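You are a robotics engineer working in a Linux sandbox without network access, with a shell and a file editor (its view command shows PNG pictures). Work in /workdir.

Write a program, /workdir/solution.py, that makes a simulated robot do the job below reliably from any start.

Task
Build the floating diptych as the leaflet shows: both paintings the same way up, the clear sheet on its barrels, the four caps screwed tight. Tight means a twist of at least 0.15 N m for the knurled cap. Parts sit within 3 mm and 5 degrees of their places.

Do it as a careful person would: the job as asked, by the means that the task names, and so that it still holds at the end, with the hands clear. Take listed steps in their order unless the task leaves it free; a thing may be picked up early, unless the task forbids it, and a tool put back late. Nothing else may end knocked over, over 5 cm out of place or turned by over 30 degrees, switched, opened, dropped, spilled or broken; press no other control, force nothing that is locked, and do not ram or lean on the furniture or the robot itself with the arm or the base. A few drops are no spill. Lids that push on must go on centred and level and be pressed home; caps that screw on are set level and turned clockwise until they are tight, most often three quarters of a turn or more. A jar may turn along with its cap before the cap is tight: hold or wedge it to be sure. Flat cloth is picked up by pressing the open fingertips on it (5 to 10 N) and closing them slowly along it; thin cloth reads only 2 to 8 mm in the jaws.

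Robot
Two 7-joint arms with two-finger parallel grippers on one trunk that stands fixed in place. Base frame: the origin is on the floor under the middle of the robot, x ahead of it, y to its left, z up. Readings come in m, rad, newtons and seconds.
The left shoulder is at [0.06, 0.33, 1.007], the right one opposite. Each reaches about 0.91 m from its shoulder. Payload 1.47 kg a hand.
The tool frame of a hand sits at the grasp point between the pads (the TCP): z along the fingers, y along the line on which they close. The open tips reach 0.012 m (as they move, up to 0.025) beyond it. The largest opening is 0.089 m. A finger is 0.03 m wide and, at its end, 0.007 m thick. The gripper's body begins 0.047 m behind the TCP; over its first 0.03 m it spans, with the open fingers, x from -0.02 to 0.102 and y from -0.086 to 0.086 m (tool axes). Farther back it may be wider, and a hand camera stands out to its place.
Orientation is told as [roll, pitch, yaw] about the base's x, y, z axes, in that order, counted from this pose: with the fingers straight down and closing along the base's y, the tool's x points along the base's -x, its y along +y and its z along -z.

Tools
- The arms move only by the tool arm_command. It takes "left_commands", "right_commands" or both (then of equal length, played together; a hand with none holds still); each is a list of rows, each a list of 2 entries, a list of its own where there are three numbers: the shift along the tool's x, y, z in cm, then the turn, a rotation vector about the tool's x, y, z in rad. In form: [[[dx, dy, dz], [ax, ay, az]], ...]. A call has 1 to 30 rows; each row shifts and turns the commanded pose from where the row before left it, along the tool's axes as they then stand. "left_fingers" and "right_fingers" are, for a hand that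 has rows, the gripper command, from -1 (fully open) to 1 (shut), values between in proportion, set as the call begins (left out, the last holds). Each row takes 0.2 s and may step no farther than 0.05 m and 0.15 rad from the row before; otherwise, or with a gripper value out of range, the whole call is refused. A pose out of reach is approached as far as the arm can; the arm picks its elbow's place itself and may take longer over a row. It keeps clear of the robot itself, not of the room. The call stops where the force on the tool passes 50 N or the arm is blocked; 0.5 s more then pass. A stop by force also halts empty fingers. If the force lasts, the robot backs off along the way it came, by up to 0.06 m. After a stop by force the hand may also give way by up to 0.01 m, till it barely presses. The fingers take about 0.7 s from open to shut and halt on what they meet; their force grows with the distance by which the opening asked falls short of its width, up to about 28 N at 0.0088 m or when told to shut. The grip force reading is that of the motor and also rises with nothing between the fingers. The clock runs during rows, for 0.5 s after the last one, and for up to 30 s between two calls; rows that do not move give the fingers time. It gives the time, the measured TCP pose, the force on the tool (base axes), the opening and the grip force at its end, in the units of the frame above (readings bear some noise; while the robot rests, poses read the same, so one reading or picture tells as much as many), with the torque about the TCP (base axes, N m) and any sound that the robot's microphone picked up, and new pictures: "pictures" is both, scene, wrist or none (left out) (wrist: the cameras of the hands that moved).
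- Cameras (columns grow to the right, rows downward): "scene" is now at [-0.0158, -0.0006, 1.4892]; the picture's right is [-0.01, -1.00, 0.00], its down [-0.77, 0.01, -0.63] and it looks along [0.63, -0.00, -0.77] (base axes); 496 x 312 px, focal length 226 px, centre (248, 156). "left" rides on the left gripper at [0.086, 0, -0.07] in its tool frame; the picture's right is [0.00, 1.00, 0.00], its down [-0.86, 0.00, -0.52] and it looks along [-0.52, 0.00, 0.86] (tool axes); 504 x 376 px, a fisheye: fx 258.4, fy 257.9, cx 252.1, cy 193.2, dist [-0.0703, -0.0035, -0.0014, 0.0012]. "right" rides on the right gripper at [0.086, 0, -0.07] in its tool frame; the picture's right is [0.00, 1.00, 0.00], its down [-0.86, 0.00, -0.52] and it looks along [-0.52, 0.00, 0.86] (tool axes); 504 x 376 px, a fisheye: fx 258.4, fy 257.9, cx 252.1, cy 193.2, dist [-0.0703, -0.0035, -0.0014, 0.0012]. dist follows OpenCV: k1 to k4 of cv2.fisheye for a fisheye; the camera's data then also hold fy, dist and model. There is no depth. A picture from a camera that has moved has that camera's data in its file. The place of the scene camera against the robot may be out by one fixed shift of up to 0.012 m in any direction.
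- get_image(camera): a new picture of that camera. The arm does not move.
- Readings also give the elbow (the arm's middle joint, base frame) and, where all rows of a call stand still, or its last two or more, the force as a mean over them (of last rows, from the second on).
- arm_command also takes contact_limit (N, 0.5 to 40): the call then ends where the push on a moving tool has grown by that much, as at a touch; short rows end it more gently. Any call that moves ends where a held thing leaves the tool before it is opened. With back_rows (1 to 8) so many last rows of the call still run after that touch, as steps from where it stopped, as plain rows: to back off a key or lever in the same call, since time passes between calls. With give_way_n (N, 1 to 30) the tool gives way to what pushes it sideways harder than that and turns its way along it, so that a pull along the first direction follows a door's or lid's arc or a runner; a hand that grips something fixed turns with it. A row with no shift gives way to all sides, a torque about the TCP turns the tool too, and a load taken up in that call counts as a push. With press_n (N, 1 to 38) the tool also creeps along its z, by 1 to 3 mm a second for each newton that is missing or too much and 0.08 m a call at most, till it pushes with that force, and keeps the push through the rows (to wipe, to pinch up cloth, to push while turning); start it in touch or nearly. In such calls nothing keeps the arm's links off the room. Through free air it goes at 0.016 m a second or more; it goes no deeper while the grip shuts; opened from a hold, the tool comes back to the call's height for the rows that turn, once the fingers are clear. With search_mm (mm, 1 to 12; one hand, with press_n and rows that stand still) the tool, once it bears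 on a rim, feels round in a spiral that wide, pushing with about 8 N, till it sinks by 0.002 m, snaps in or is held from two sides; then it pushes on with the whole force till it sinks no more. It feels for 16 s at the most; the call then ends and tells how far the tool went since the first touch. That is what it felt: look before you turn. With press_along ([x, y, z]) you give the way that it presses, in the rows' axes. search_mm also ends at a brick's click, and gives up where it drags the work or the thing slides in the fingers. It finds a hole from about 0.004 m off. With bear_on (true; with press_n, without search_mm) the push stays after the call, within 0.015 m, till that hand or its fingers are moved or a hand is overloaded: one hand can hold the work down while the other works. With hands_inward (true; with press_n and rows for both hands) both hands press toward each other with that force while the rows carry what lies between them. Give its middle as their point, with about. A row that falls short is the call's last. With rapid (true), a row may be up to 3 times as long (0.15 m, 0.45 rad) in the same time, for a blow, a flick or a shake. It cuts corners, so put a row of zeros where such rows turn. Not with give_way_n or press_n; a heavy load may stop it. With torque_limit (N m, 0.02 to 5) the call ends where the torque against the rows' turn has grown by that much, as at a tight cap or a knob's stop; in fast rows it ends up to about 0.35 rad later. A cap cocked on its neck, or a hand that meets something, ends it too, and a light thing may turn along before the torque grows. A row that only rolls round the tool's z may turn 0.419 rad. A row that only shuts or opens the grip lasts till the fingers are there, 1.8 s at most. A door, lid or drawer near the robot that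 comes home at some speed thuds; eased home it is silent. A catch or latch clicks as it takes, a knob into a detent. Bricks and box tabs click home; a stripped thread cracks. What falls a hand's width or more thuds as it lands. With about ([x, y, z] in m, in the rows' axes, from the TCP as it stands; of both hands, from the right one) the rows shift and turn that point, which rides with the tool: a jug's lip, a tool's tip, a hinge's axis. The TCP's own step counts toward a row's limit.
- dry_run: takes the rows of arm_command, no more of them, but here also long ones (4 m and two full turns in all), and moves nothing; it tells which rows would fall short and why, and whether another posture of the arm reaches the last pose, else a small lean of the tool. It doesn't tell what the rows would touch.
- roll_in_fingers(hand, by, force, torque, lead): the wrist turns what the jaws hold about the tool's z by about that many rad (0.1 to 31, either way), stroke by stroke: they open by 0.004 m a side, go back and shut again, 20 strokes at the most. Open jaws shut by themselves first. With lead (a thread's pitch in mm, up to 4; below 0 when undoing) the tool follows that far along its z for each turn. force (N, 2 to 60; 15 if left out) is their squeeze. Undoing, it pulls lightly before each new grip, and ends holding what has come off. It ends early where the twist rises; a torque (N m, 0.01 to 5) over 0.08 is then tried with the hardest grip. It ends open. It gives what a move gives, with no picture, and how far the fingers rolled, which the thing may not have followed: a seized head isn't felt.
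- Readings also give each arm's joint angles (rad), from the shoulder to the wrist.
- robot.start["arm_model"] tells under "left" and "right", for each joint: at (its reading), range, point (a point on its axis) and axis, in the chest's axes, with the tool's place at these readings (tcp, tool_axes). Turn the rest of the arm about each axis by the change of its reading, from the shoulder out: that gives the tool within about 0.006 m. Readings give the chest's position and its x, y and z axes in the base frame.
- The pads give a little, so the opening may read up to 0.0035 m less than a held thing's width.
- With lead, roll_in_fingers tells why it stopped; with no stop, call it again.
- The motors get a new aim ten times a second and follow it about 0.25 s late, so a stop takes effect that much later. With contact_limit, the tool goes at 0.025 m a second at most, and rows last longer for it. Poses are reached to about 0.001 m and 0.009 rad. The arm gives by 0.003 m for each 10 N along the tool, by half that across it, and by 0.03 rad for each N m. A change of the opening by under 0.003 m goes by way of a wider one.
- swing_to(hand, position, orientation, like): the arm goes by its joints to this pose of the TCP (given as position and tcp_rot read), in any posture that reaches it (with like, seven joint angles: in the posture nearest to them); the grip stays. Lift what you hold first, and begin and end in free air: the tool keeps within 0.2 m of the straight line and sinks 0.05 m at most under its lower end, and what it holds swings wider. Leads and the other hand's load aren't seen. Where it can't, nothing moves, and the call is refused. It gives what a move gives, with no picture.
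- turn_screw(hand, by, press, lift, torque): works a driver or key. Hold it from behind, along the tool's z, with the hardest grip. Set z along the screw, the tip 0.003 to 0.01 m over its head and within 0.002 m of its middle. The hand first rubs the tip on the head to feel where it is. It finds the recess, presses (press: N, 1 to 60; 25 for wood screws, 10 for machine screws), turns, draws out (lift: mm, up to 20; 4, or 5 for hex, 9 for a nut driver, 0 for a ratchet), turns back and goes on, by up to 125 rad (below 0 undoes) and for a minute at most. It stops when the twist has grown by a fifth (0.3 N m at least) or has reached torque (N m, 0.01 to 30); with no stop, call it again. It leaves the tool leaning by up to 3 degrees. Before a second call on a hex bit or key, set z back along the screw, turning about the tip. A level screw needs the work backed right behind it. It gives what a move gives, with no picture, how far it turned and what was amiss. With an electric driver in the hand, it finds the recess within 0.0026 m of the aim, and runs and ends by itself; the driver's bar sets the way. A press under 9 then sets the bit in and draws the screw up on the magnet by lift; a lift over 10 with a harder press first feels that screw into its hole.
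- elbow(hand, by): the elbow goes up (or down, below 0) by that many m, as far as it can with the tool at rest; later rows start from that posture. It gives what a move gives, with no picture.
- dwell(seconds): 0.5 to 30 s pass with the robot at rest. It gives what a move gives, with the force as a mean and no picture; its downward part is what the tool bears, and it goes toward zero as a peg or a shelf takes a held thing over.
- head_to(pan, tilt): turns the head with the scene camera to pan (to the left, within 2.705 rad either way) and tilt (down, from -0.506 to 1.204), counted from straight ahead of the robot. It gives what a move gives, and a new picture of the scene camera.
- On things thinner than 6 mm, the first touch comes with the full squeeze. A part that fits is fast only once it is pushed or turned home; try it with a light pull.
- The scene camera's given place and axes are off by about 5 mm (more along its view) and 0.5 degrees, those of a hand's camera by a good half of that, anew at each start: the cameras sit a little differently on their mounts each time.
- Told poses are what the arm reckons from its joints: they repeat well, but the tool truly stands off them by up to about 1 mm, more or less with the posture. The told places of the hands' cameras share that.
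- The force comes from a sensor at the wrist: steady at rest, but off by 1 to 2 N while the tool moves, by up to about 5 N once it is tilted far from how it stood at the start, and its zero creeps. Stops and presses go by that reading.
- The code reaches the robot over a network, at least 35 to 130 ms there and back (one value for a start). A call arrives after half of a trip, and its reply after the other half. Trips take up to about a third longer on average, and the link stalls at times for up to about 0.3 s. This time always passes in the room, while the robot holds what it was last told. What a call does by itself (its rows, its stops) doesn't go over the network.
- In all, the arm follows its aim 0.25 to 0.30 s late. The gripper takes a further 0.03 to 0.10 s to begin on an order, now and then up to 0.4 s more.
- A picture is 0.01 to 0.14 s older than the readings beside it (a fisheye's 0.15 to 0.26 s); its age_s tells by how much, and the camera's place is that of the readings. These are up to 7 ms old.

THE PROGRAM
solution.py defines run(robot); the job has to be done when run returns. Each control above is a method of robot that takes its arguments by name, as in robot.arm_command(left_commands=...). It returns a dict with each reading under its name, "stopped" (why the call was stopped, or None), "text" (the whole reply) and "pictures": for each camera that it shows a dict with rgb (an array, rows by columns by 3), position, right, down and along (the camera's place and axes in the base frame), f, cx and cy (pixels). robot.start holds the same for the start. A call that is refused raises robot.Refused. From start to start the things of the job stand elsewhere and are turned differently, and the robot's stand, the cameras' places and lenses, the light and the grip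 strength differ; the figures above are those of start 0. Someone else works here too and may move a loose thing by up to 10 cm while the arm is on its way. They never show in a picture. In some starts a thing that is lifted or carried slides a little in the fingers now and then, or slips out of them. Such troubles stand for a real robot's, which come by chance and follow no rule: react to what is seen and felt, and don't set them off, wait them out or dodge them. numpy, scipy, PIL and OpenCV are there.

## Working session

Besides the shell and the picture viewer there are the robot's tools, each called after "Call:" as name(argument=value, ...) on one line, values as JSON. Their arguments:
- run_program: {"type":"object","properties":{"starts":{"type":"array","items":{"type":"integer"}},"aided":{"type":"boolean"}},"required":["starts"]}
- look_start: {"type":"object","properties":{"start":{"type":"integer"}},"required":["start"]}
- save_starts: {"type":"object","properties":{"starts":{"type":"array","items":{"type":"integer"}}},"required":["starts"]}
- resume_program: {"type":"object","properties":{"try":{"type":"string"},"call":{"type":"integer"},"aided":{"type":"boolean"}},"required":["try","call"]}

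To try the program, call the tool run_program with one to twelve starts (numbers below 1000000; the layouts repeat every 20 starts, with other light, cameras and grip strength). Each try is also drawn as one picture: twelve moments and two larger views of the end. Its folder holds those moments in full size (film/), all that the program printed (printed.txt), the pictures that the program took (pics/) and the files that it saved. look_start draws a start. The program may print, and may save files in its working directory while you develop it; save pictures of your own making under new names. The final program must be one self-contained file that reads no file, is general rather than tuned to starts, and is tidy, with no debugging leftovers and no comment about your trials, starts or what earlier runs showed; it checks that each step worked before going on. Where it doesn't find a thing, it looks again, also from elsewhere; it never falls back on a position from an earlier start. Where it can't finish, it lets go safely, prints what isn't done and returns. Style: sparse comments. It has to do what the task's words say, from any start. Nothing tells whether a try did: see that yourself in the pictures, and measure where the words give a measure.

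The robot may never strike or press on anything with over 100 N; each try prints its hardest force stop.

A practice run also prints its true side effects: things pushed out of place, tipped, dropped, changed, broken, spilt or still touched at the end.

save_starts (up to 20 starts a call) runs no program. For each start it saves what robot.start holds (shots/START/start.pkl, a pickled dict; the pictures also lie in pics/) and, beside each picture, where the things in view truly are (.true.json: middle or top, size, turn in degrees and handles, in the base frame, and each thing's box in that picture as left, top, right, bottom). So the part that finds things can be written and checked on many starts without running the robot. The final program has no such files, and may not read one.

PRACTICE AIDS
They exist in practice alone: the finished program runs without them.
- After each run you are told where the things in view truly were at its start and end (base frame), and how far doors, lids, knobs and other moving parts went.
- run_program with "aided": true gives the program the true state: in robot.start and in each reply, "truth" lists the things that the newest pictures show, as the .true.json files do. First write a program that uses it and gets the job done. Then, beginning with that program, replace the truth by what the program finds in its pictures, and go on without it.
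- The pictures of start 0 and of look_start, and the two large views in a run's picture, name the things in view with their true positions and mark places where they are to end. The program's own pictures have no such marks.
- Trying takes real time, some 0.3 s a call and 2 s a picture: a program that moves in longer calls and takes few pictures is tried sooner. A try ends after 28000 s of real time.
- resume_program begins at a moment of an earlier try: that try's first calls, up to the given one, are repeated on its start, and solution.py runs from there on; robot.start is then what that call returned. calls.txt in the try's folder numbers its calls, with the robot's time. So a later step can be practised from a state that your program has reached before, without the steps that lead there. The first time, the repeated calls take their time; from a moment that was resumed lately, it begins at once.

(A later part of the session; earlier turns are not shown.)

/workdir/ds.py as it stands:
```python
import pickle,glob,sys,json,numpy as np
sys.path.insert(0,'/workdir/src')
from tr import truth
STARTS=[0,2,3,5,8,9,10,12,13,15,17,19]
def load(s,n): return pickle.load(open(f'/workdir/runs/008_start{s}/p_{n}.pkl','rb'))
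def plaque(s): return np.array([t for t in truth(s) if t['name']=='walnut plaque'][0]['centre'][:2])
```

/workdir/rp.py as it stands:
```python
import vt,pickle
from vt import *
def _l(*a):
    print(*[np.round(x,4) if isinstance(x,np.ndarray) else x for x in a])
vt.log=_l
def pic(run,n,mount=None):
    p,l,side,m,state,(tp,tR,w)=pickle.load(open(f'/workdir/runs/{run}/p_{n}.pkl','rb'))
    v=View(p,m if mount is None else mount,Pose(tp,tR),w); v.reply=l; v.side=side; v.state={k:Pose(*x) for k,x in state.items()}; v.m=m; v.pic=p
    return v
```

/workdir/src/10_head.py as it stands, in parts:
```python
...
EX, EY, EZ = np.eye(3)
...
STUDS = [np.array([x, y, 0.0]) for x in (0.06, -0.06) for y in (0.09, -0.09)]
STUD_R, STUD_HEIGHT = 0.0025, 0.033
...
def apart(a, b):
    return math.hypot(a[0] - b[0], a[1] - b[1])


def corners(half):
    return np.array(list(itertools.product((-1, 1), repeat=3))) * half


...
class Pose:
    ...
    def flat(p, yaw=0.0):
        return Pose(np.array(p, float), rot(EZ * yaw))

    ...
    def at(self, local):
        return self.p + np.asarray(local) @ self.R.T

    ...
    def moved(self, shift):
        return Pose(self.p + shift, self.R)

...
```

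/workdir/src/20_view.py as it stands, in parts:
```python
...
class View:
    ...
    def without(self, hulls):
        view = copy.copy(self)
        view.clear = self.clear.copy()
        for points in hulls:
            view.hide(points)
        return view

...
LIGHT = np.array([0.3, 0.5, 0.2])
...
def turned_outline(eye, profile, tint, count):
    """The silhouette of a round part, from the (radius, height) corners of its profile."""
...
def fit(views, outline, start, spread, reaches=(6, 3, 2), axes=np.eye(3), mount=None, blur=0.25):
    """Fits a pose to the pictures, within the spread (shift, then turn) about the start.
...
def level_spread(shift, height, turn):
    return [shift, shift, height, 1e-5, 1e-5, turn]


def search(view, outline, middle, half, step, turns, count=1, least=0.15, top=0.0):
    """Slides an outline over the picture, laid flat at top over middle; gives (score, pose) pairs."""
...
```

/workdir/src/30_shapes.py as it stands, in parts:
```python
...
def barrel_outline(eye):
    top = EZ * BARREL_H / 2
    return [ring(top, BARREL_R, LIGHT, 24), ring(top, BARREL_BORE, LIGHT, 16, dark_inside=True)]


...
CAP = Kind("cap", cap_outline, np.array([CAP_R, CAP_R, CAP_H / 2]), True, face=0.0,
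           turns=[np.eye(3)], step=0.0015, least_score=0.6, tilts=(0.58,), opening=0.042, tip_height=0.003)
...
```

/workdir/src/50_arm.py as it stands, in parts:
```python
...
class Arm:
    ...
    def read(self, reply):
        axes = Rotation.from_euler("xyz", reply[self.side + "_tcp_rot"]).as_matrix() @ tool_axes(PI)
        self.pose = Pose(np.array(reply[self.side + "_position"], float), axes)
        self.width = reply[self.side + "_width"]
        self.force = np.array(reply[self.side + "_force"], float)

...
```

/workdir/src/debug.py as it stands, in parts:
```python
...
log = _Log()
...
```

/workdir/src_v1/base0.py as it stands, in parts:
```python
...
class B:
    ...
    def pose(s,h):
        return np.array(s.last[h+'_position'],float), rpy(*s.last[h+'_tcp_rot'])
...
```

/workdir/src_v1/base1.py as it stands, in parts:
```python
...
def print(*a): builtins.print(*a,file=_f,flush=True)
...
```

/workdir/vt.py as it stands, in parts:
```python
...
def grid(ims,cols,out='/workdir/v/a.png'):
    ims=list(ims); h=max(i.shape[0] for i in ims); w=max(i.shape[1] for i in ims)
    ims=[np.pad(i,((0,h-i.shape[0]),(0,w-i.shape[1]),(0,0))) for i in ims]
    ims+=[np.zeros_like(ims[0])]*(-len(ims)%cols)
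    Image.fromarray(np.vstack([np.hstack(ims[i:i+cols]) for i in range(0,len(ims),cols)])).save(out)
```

```bash
cd /workdir && for s in 42 44; do echo "#### $s"; grep -v " read \|   move\|   pic" runs/010_start$s/log.txt | cut -c1-170 | awk '/laying the sheet/{f=1} f' | grep -v "examine\| plan " | head -70; done
```

```text
#### 42
179 == laying the sheet
183 sheet [0.5746 0.3204 0.7956] 0.004 0.96 121
189 see_sheet [-1.2 1.0 1.5] [19.7 8.3 -8.2] 0.7 198 (([0.9825 0.2723 0.0002] 0.74) ([-0.2680 -0.1795 0.0009] 0.74))
192 MISHAP laying the sheet the fingers missed the sheet
199 == laying the sheet
203 sheet [0.5737 0.3219 0.7952] -0.004 0.97 122
208 see_sheet [-0.4 1.1 1.6] [22.2 7.2 -5.3] 0.62 175 (([1.0285 0.5622 -0.0000] 0.67) ([-0.4792 -0.6058 0.0004] 0.56))
216 see_sheet [1.0372 -1.0946 -0.0348] [-19.2 9.0 -4.8] 0.64 154 (([0.8270 -0.6310 -0.0003] 0.74) ([0.0052 -0.0439 -0.0007] 0.8))
216 sheet over plaque [-0.4193 -0.6695 0.7243] -0.0001 0.61 126 off [2.6 -0.9 42.2] -0.011
220 see_sheet [0.0812 0.2137 0.1478] [0.4905 -0.3136 -0.6950] 0.65 157 (([0.7226 -0.6120 -0.0004] 0.74) ([0.0244 -0.0043 -0.0008] 0.79))
220 sheet over plaque [0.4851 0.1013 0.9180] 0.0026 0.75 156 off [-0.6 0.4 42.0] -0.0038
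224 see_sheet [-0.0019 -0.2215 -0.0675] [-4.7 0.9 0.4] 0.63 153 (([0.7992 -0.6424 -0.0002] 0.72) ([-0.0102 -0.0873 -0.0008] 0.8))
224 sheet over plaque [0.2756 -0.1306 0.8863] 0.0018 0.7 144 off [-0.3 -0.1 41.8] 0.0034
225 sheet down [0.0000 0.0000 0.0000] 11.3
226 sheet down [1.3000 0.0000 0.0000] 13
227 sheet down [0.6500 1.1258 0.0000] 12.4
228 sheet down [-0.6500 1.1258 0.0000] 13.3
229 sheet down [-1.3000 0.0000 0.0000] 2.1
234 plaque [-0.7624 0.7378 -0.0002] -0.0051 0.94 91 [0.0836 0.1248]
234 sheet seated? [-0.3 1.3 -0.4] [-0.2437 -0.1413 0.3676] 1 121
234 == setting a cap
240 grip rest [-0.3222 0.1869 0.0001] 0.92 23
243 grip air [-0.0641 -0.2814 -0.0001] 0.84 21
243 plaque [-1.4 -1.7 0.0] -0.0054 1 30 [0.1727 0.3689]
245 insert 3.6 [0.2 0.0 3.6]
246 insert 3.6 [1.4 0.0 3.6]
247 insert 3.4 [0.5 1.4 3.4]
248 insert 3.8 [-0.7 0.5 3.8]
249 insert 3.8 [-1.2 0.4 3.8]
250 insert 3.3 [-1.0 -1.1 3.3]
251 insert 3.5 [0.4 -1.0 3.5]
252 insert 3.4 [3.2 -0.5 3.4]
253 insert -0.6 [0.8 2.4 -0.6]
256 plaque [0.2069 0.5489 -0.0000] -0.0091 0.97 34 [0.0868 0.4277]
256 seated? cap [0.2 2.2 -0.0] [-0.0000 -0.0000 0.0000] 0.72 29
256 MISHAP setting a cap the cap is not on its seat
256 == setting a cap
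266 survey ((cap [0.6636 -0.4141 0.7548] 0.23) (cap [0.6710 -0.2835 0.7548] 0.18) (cap [0.6641 -0.1761 0.7548] 0.12) (cap [0.6348 0.1684 0.7548] 0.09)) 19
274 grip rest [0.7871 0.1445 0.0001] 0.92 22
277 grip air [-1.4 -0.3 -0.0] 0.5 12
277 grip SLID [-10.9 -0.6 -13.0] [-0.0002 -0.1771 -0.0001] 0.44 14
277 MISHAP setting a cap the cap can't be made out in the fingers
277 aside cap [0.4356 0.0209 0.7548] False ([0.1044 -0.1118 0.0000] -0.000303)
282 == setting a cap
288 grip rest [0.6703 0.1338 0.0001] 0.88 21
291 grip air [0.0523 -0.1523 -0.0001] 0.54 13
291 grip SLID [-8.7 -1.1 -13.9] [-0.0014 -0.1257 -0.0000] 0.47 17
291 MISHAP setting a cap the cap can't be made out in the fingers
291 aside cap [0.4356 0.0209 0.7549] False ([0.0962 -0.1030 0.0000] -0.0002787)
297 == setting a cap
312 survey ((cap [0.6737 -0.2830 0.7548] 0.21) (cap [0.4365 0.0227 0.7548] 0.18) (cap [0.6668 -0.1763 0.7548] 0.17) (cap [0.6760 0.0373 0.7548] 0.06)) 21
319 grip rest [0.8111 -0.0047 0.0002] 0.88 21
322 MISHAP setting a cap the hand fell short
322 aside cap [0.4353 -0.0491 0.7548] False ([0.0911 -0.1217 0.0000] 1.088e-05)
327 == setting a cap
335 grip rest [0.9792 0.0274 0.0001] 0.92 22
338 MISHAP setting a cap the hand fell short
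338 aside cap [0.4356 0.0209 0.7548] False ([0.1038 -0.1111 0.0000] -5.742e-05)
343 == setting a cap
349 grip rest [1.8 0.2 0.0] 0.84 21
352 MISHAP setting a cap the hand fell short
352 aside cap [0.4356 0.0209 0.7548] False ([0.1010 -0.1082 0.0000] -0.0003333)
357 == setting a cap
363 grip rest [1.3 0.1 0.0] 0.88 21
366 MISHAP setting a cap the hand fell short
366 aside cap [0.4356 0.0209 0.7549] False ([0.0962 -0.1030 0.0000] -0.0001993)
371 == setting a cap
377 grip rest [0.8079 -0.0634 0.0002] 0.83 20
380 MISHAP setting a cap the hand fell short
380 aside cap [0.4356 0.0209 0.7548] False ([0.1010 -0.1082 0.0000] 0.0001326)
#### 44
159 == laying the sheet
162 sheet [0.5236 0.3208 0.7947] 0.005 0.99 123
168 see_sheet [0.9740 -0.5397 1.0248] [3.5 0.1 4.9] 0.6 170 (([-0.4063 0.1004 -0.0000] 0.99) ([1.6 -0.6 -0.0] 0.6))
176 see_sheet [0.1134 -0.2532 -0.2094] [-6.4 -1.6 0.6] 0.69 168 (([-0.3398 0.0965 0.0002] 0.86) ([0.8718 0.3214 0.0001] 0.78))
176 sheet over plaque [-0.3841 0.0939 -0.0927] -0.0087 0.7 143 off [1.5 -1.5 42.8] 0.0052
180 see_sheet [-0.0049 0.0282 -0.2036] [-2.3 1.8 0.4] 0.7 172 (([-0.3730 0.1869 -0.0001] 0.88) ([0.8009 0.3173 0.0003] 0.8))
180 sheet over plaque [-0.2496 0.0817 -0.0139] -0.0119 0.7 144 off [-0.1 0.1 42.5] 0.0049
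181 sheet down [0.0000 0.0000 0.0000] 11
182 sheet down [1.3000 0.0000 0.0000] 11.5
183 sheet down [0.6500 1.1258 0.0000] 12.1
184 sheet down [-0.6500 1.1258 0.0000] 1
189 plaque [0.3594 -0.4961 0.0006] -0.009 1 100 [0.0753 0.1088]
189 sheet seated? [-0.3043 0.4242 0.0830] [0.3921 -0.0018 -0.5854] 1 121
189 == setting a cap
195 grip rest [-0.1583 0.1872 0.0001] 0.95 21
198 grip air [-0.0357 -0.1935 -0.0001] 0.86 19
198 plaque [-0.2 2.0 0.0] -0.0092 0.85 53 [0.0983 0.1254]
200 insert 3.7 [-0.1 -0.1 3.7]
201 insert 3.7 [1.8 0.3 3.7]
202 insert 3.4 [0.5 0.9 3.4]
203 insert 3.6 [-0.1 1.3 3.6]
204 insert 3.5 [-1.9 0.2 3.5]
205 insert -0.3 [-0.6 -1.4 -0.3]
208 plaque [-0.7782 0.4071 0.0002] -0.0072 0.89 49 [0.0947 0.1101]
208 seated? cap [0.7 -1.9 -0.0] [-0.0000 -0.0000 0.0000] 0.78 31
208 MISHAP setting a cap the cap is not on its seat
208 == setting a cap
218 survey ((cap [0.5549 -0.2597 0.7556] 0.17) (cap [0.5966 -0.1346 0.7556] 0.14) (cap [0.3669 -0.3041 0.7556] 0.14)) 17
224 grip rest [-0.1626 0.2005 0.0001] 0.87 20
227 grip air [0.2702 -0.2669 -0.0002] 0.58 14
227 grip SLID [5.8 3.4 -2.2] [-0.0013 0.2796 0.0003] 0.38 11
227 MISHAP setting a cap the cap can't be made out in the fingers
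227 aside cap [0.3862 0.0197 0.7556] False ([-0.0000 -0.0000 0.0000] -0.0004193)
232 == setting a cap
238 grip rest [0.1410 0.1420 0.0001] 0.96 22
241 grip air [0.4776 -0.0976 -0.0001] 0.57 13
241 grip SLID [-4.3 2.4 -18.9] [0.0001 -0.0065 -0.0001] 0.54 19
241 MISHAP setting a cap the cap can't be made out in the fingers
241 aside cap [0.3862 0.0197 0.7557] False ([0.0029 -0.0027 0.0000] -0.0002974)
246 == setting a cap
252 grip rest [-0.2741 0.1692 0.0001] 0.96 22
255 grip air [0.1760 -0.1214 -0.0002] 0.54 13
255 grip SLID [3.6 0.1 -3.1] [-0.0013 0.0110 -0.0000] 0.75 18
255 plaque [0.2532 0.2483 0.0007] -0.0069 0.84 57 [0.0975 0.1331]
257 grip air [0.1843 -0.0990 0.0000] 0.71 17
257 plaque [0.2119 -0.1622 0.0008] -0.0074 0.8 56 [0.0986 0.1415]
259 insert 10.1 [-0.3 0.3 10.1]
260 insert 10.4 [1.1 0.5 10.4]
261 insert 10.3 [1.1 0.5 10.3]
262 insert 10.4 [0.2 0.2 10.4]
263 insert 10.2 [-1.1 0.3 10.2]
264 insert 10.2 [-1.2 0.4 10.2]
265 insert 10.2 [0.1 -1.0 10.2]
266 insert 10.1 [2.0 -1.4 10.1]
267 insert 10.2 [2.3 0.9 10.2]
268 insert 10.3 [1.2 3.2 10.3]
269 insert 10 [-0.0 2.6 10.0]
270 insert 10.2 [-2.0 1.9 10.2]
271 insert 10.3 [-2.5 1.4 10.3]
272 insert 10.3 [-2.6 -0.1 10.3]
273 insert 10.3 [-1.8 -2.5 10.3]
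274 insert 10 [-0.7 -2.5 10.0]
275 insert 10.1 [0.8 -2.3 10.1]
276 insert 9.9 [3.0 -1.7 9.9]
277 MISHAP setting a cap the cap won't go in
277 aside cap [0.3862 0.0197 0.7556] False ([-0.0088 0.0082 0.0000] -0.0004231)
282 == setting a cap
288 grip rest [0.2710 0.0780 0.0001] 0.96 23
291 grip air [0.3999 0.0303 -0.0002] 0.52 12
291 grip SLID [3.7 0.3 -3.0] [-0.0020 0.0136 -0.0000] 0.72 18
```

```bash
cd /workdir && cat vt.py | head -60; grep -B1 "grip air" runs/010_start58/log.txt | grep pic | tail -12 | head -3; for s in 56 47 42 44; do echo $s; awk '/laying the sheet/{f=1} f' runs/010_start$s/log.txt | grep -B1 "grip air" | grep pic | awk '{printf "%s ", $3}'; echo; done; awk '$1>=319 && $1<=323' runs/010_start42/log.txt | cut -c1-400
```

```text
import glob,sys,os
sys.path.insert(0,'/workdir')
for f in sorted(glob.glob('/workdir/src/[1-4]*_*.py')): exec(compile(open(f).read(),f,'exec'))
from ds import *
from PIL import Image
np.set_printoptions(precision=2,suppress=True,linewidth=170)
def tool_of(l,h): return Pose(np.array(l[h+'_position']),Rotation.from_euler('xyz',l[h+'_tcp_rot']).as_matrix()@tool_axes(PI))
def mk(p,l,h='right',mount=None):
    if 'dist' not in p: return View(p)
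    return View(p,mount,tool_of(l,h),l[h+'_width'])
def draw(v,outline,pose,sc=2,crop=None,reach=2,txt=''):
    im=v.image.copy(); im[v.clear==0]=im[v.clear==0]*0.7+[50,0,0]
    im=cv2.resize(im.clip(0,255).astype(np.uint8),None,fx=sc,fy=sc,interpolation=cv2.INTER_CUBIC)
    if outline is not None:
        local,normal,found,w=find_edges(v,pose,outline,reach)
        uv=v.project(pose.at(local)); r=((found-uv)*normal).sum(1)
        for a,ri,wi in zip(uv,r,w):
            cv2.circle(im,tuple(((a+0.5)*sc-0.5).round().astype(int).tolist()),1,(0,255,0) if abs(ri)<0.9 and wi>0.15 else (255,0,0),-1)
    if crop:
        c=((v.project(pose.p)+0.5)*sc).round().astype(int); k=crop*sc
        im=np.pad(im,((k,k),(k,k),(0,0)))[max(0,c[1]):max(0,c[1])+2*k,max(0,c[0]):max(0,c[0])+2*k]
        im=np.pad(im,((0,2*k-im.shape[0]),(0,2*k-im.shape[1]),(0,0)))
    im=np.ascontiguousarray(im); cv2.putText(im,txt,(2,12),0,0.4,(255,255,0),1)
    return im
def grid(ims,cols,out='/workdir/v/a.png'):
    ims=list(ims); h=max(i.shape[0] for i in ims); w=max(i.shape[1] for i in ims)
    ims=[np.pad(i,((0,h-i.shape[0]),(0,w-i.shape[1]),(0,0))) for i in ims]
    ims+=[np.zeros_like(ims[0])]*(-len(ims)%cols)
    Image.fromarray(np.vstack([np.hstack(ims[i:i+cols]) for i in range(0,len(ims),cols)])).save(out)
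128    pic 39 right
169    pic 51 right
185    pic 55 right
56
53 59 65 71 
47
66 74 80 81 87 
42
63 73 76 
44
55 64 67 70 71 74 75 77 80 81 82 
319    pic 85 right
319 grip rest [0.8111 -0.0047 0.0002] 0.88 21
320    move ((r [0.6713 -0.2827 0.8480] (-1 0.1 -0.2) 0 (0.6 0.3 -1) 0.0251))  507.8 
321    move ((r [0.6509 0.0433 0.8625] (4.6 -66.6 -2.6) 69 (0.8 -0.1 -0.7) 0.0251) ((3.06 -1.388 -1.576 1.15 -1.491 1.52 0.625) (right hand out of reach, approached as far as the arm can: row 9 (row 9: joint 1 at its end (1 is at the shoulder); short by 0.022 m and 0.017 rad))))  510.5 
322    move ((r [0.6510 0.0436 0.8630] (4.7 -66.3 -2.1) 68 (0.6 -0.1 -0.6) 0.0251) ((3.06 -1.407 -1.546 1.148 -1.52 1.538 0.625) (right hand out of reach, approached as far as the arm can: row 1 (row 1: joint 1 at its end (1 is at the shoulder); short by 0.033 m and 0.035 rad))))  511.3 
322 MISHAP setting a cap the hand fell short
322 aside cap [0.4353 -0.0491 0.7548] False ([0.0911 -0.1217 0.0000] 1.088e-05)
323    move ((r [0.4350 -0.0488 0.8488] (-0.8 -0.1 0.7) 2 (0.7 0.3 -0.6) 0.0251))  513.7 
```

```bash
cd /workdir && ls runs/010_start42 | head -5; head -c 900 runs/010_start42/calls.txt; echo; grep "   move" runs/010_start42/log.txt | grep "((.*((" | cut -c1-420 | head; python - <<'E'
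import pickle,glob
for s in (42,56):
  for n in range(1,100,1):
    try: p,l,side,m,state,_=pickle.load(open(f'runs/010_start{s}/p_{n}.pkl','rb'))
    except: break
    if n in (1,): print(l.keys())
E
```

```text
calls.txt
film
film.png
log.txt
p_1.pkl
1 3.1 s swing_to
2 7.4 s swing_to
3 8.5 s head_to
4 12.8 s arm_command
5 12.8 s get_image
6 16.8 s arm_command
7 16.8 s get_image
8 20.6 s arm_command
9 20.7 s get_image
10 24.5 s arm_command
11 24.6 s get_image
12 28.4 s arm_command
13 28.5 s get_image
14 30.5 s arm_command
15 31.7 s arm_command
16 33.6 s arm_command
17 34.6 s arm_command
18 37.6 s arm_command
19 37.7 s get_image
20 40.7 s arm_command
21 44.9 s arm_command
22 44.9 s get_image
23 48.9 s arm_command
24 48.9 s get_image
25 52.7 s arm_command
26 52.8 s get_image
27 56.6 s arm_command
28 56.7 s get_image
29 60.5 s arm_command
30 60.6 s get_image
31 62.8 s arm_command
32 64.0 s arm_command
33 66.0 s arm_command
34 67.2 s arm_command
35 70.6 s arm_command
36 70.7 s get_image
37 72.7 s arm_command
38 72.8 s get_image
39 75.0 s arm_command
40 75.0 s get_image
41 77.2 s arm_command
42 77.2 s get_image
43 79.2 s arm_command
44 79.
106    move ((r [0.4385 0.0875 0.8504] (2.1 -3.9 0.3) 6 (0.3 0 0.1) 0.0111) ((0.785 0.438 0.058 1.805 -0.035 0.902 0.019) ()))  178.6 
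151    move ((l [0.6683 0.1443 0.8465] (3.8 3.2 -0.7) 8 (0.3 0.4 -0.4) 0.034) ((0.145 0.831 0.01 1.196 0.428 1.307 -2.089) ()))  250 
180    move ((r [0.2973 -0.5286 1.0273] (-2.7 1.3 0.3) 6 (0.4 0.2 -0.6) 0.0265) ((0.143 -0.756 -0.613 2.374 -0.414 1.436 -0.265) ()))  297.2 
185    move ((r [0.5711 0.1709 0.8521] (-4 1.3 -0.6) 6 (1.3 -0.5 0.7) 0.0335) ((0.827 0.752 -0.246 1.497 1.257 0.791 -0.215) ()))  308.7 
200    move ((r [0.3024 -0.5316 1.0246] (2.4 -1.7 -2.4) 6 (0.6 0.2 -0.3) 0.0232) ((0.164 -0.735 -0.637 2.363 -0.414 1.426 -0.274) ()))  329.4 
321    move ((r [0.6509 0.0433 0.8625] (4.6 -66.6 -2.6) 69 (0.8 -0.1 -0.7) 0.0251) ((3.06 -1.388 -1.576 1.15 -1.491 1.52 0.625) (right hand out of reach, approached as far as the arm can: row 9 (row 9: joint 1 at its end (1 is at the shoulder); short by 0.022 m and 0.017 rad))))  510.5 
322    move ((r [0.6510 0.0436 0.8630] (4.7 -66.3 -2.1) 68 (0.6 -0.1 -0.6) 0.0251) ((3.06 -1.407 -1.546 1.148 -1.52 1.538 0.625) (right hand out of reach, approached as far as the arm can: row 1 (row 1: joint 1 at its end (1 is at the shoulder); short by 0.033 m and 0.035 rad))))  511.3 
337    move ((r [0.5914 0.0869 0.8615] (-55 -23.1 -3.8) 10 (0.4 0.4 -0.6) 0.0251) ((3.063 -1.377 -1.566 1.309 -1.484 1.511 0.733) (right hand out of reach, approached as far as the arm can: row 6 (row 6: joint 1 at its end (1 is at the shoulder); short by 0.023 m and 0.0 rad))))  533.3 
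338    move ((r [0.5912 0.0868 0.8618] (-55.2 -23.2 -3.5) 10 (0.6 0.2 -0.6) 0.0251) ((3.061 -1.377 -1.566 1.311 -1.485 1.511 0.733) (right hand out of reach, approached as far as the arm can: row 1 (row 1: joint 1 at its end (1 is at the shoulder); short by 0.03 m and 0.0 rad))))  534.1 
351    move ((r [0.5912 0.0883 0.8610] (-55.8 -22.2 -4.7) 66 (0.5 0 -0.8) 0.0251) ((3.061 -1.368 -1.578 1.306 -1.459 1.494 0.651) (right hand out of reach, approached as far as the arm can: row 5 (row 5: joint 1 at its end (1 is at the shoulder); short by 0.023 m and 0.017 rad))))  553 
dict_keys(['stopped', 'text', 'taken'])
dict_keys(['stopped', 'text', 'taken'])
```

```bash
cd /workdir && cat > t23.py <<'E'
from rp import *
ims=[]
for run,n in (('010_start58',51),('010_start56',53),('010_start56',59),('010_start47',66),('010_start42',63),('010_start44',55)):
    v=pic(run,n)
    im=v.image.clip(0,255).astype(np.uint8)[100:340,130:375]
    im=(255*(im/255.)**0.7).astype(np.uint8)
    ims.append(cv2.resize(im,None,fx=2.2,fy=2.2,interpolation=cv2.INTER_CUBIC))
grid(ims,3)
E
python t23.py
```

```text
(no output)
```

View /workdir/v/a.png

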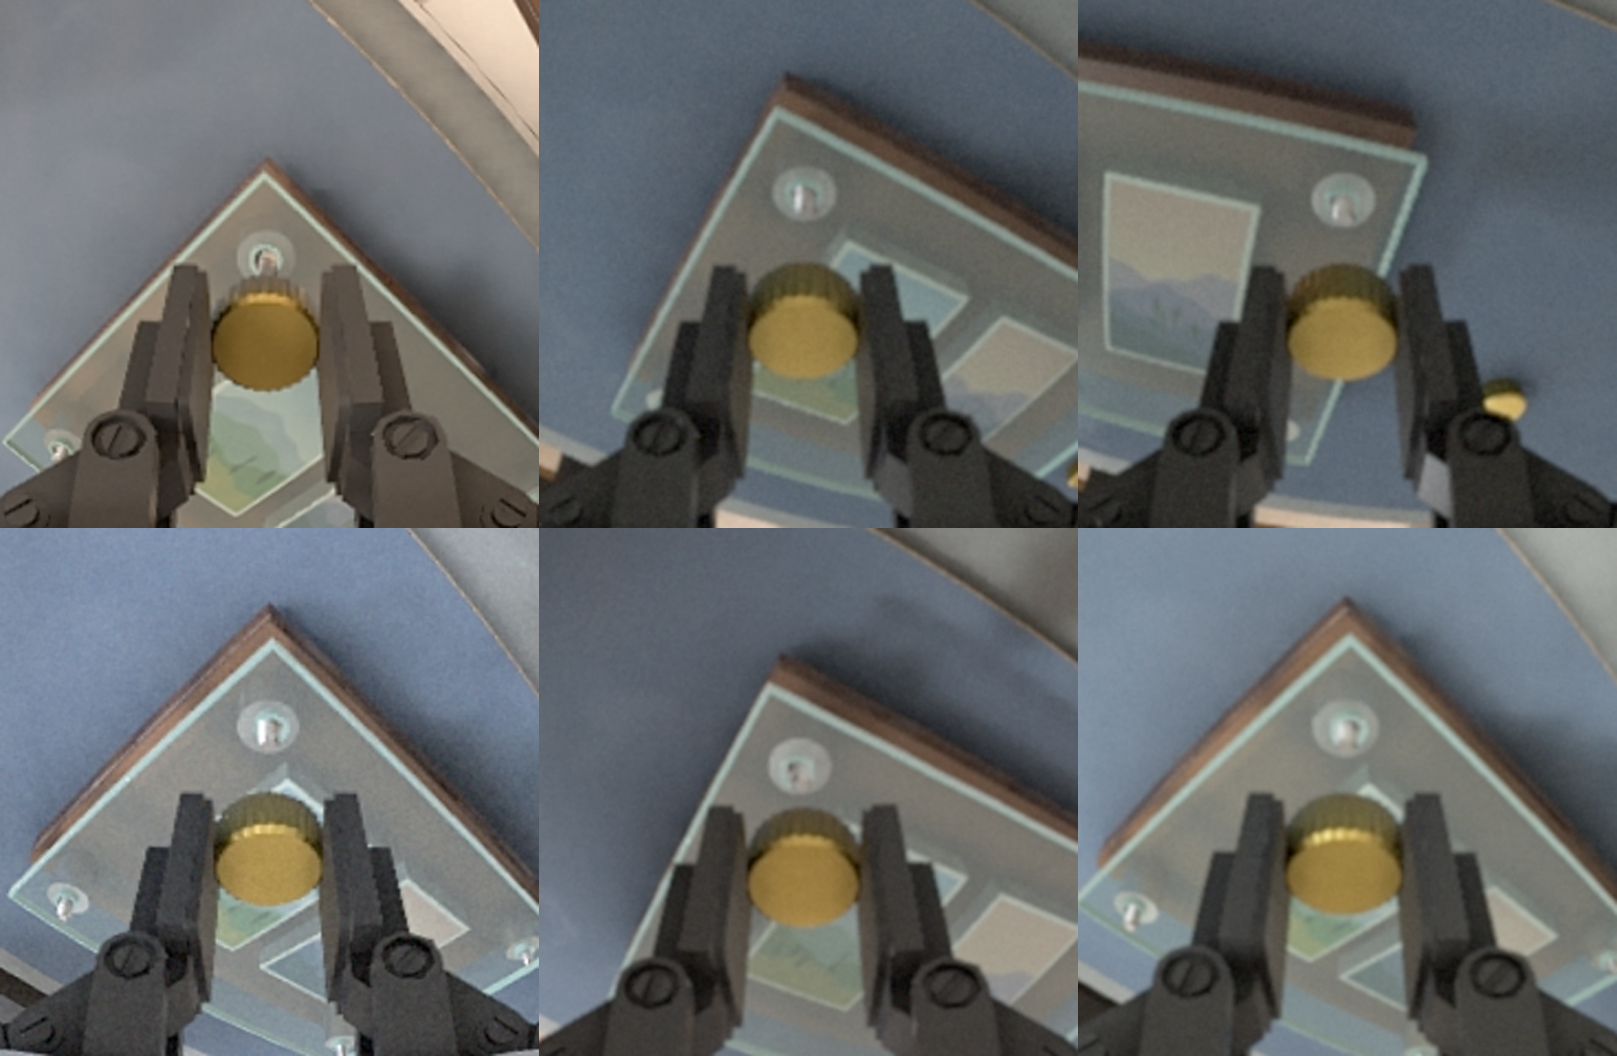

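```bash
cd /workdir && cat > t24.py <<'E'
from rp import *
import re
def ring_only(eye): return barrel_outline(eye)[:1]
for s in (56,47,42,44):
    run=f'010_start{s}'; L=open(f'runs/{run}/log.txt').read().split('\n')
    k0=[i for i,l in enumerate(L) if 'setting a cap' in l][0]
    for i in range(k0,len(L)):
        if 'grip air' not in L[i]: continue
        n=int(L[i-1].split()[2]); v=pic(run,n)
        j=i+1
        while j<len(L) and ' insert ' not in L[j] and '==' not in L[j] and 'grip air' not in L[j]: j+=1
        if ' insert ' not in L[j]: continue
        pl=[l for l in L[i:j] if ' plaque ' in l][0]
        d=np.array(re.findall(r'-?\d+\.\d+',pl)[:4],float)
        ins=[]
        while ' insert ' in L[j] or ' move ' in L[j]:
            if ' insert ' in L[j]:
                f=re.search(r'\) \d+ \(([^)]*)\)',L[j-1]).group(1).split()[2]
                ins.append((np.array(re.findall(r'-?\d+\.?\d*',L[j].split('insert')[1]),float),f))
            j+=1
        if ins[-1][0][0]>2: continue
        old=v.state['plaque']; used=Pose.flat(old.p+d[:3]/1000,d[3])
        stud=min(STUDS,key=lambda q:apart(used.at(q),v.tool.at([0,0,0.02])))
        true=used.at(stud)+np.r_[ins[-1][0][1:3],0]/1000
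        vv=v.without([v.tool.at(np.array([0,0,0.0215])+corners(CAP.half+0.002))])
        sh=fit([vv],sheet_outline,old.moved(EZ*0.024),level_spread(0.0015,1e-5,0.015),(5,3,2))
        rg=fit([vv],ring_only,Pose.flat(sh.pose.at(stud)-EZ*0.013),level_spread(0.0015,1e-5,1e-5),(4,3,2))
        st=fit([vv],lambda e:turned_outline(e,[(STUD_R,-0.003),(STUD_R,0.003)],LIGHT,16),Pose.flat(sh.pose.at(stud)+EZ*0.006),level_spread(0.0015,1e-5,1e-5),(3,2))
        print(s,n,'plq',(used.at(stud)-true)[:2]*1e3,'sheet',(sh.pose.at(stud)-true)[:2]*1e3,round(sh.share,2),sh.count,'ring',(rg.pose.p-true)[:2]*1e3,round(rg.share,2),rg.count,'stud',(st.pose.p-true)[:2]*1e3,round(st.share,2),[(float(a[0]),f) for a,f in ins])
E
python t24.py
```

```text
56 53 plq [-0.41 -0.  ] sheet [100.85  -8.36] 1.0 104 ring [100.5   -8.93] 1.0 24 stud [100.86  -8.36] 0.81 [(0.0, '0.6')]
56 59 plq [-0.53 -0.14] sheet [-0.49  0.83] 0.97 115 ring [-0.44 -0.34] 1.0 24 stud [-0.26  0.31] 0.81 [(-0.1, '0.7')]
56 65 plq [ 0.64 -0.23] sheet [ 0.76 -0.99] 0.97 109 ring [-0.11 -1.16] 0.96 23 stud [-0.1  -0.58] 0.69 [(3.8, '0.3'), (3.1, '-0.4'), (2.8, '-0.1'), (-0.1, '-1.4')]
56 71 plq [-1.12 -0.57] sheet [-1.19  0.5 ] 0.92 96 ring [-1.67 -1.67] 0.86 6 stud [-1.19  0.5 ] 0.0 [(2.6, '-0.5'), (2.6, '0'), (0.1, '-0.5')]
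47 66 plq [-0.34  1.27] sheet [ 0.45 -0.86] 1.0 91 ring [-0.52 -0.41] 1.0 24 stud [-1.1 -0.2] 0.75 [(-0.4, '-0.1')]
47 74 plq [-0.08 -0.19] sheet [-0.31  0.61] 0.97 111 ring [ 0.11 -0.24] 1.0 24 stud [-0.35  0.4 ] 0.56 [(-0.3, '-0.2')]
47 81 plq [-0.09 -0.64] sheet [0.93 0.46] 0.94 105 ring [-0.78  0.35] 0.92 22 stud [0.34 1.67] 0.5 [(3.3, '-1.1'), (3.2, '-0.6'), (0.4, '-1.5')]
47 87 plq [0.66 0.  ] sheet [0.46 1.12] 0.98 83 ring [ 0.5  -0.27] 1.0 24 stud [0.48 0.35] 0.56 [(-0.3, '0.2')]
42 63 plq [-0.8 -2.4] sheet [-1.85  0.55] 1.0 75 ring [-0.23  0.63] 1.0 17 stud [-0.93  0.64] 0.55 [(3.6, '0.2'), (3.6, '0.1'), (3.4, '0.1'), (3.8, '-0.2'), (3.8, '0.3'), (3.3, '0.1'), (3.5, '0.2'), (3.4, '0.1'), (-0.6, '0.4')]
44 55 plq [0.6 1.4] sheet [ 0.81 -1.23] 1.0 85 ring [ 0.1  -0.82] 1.0 24 stud [-0.4   0.22] 0.56 [(3.7, '0.1'), (3.7, '-0.1'), (3.4, '0.5'), (3.6, '0.1'), (3.5, '0'), (-0.3, '0.2')]
44 82 plq [0.4 0.1] sheet [1.11 0.3 ] 0.98 125 ring [ 2.58 -0.66] 0.12 3 stud [1.15 0.78] 0.25 [(-3.1, '-1.1')]
```

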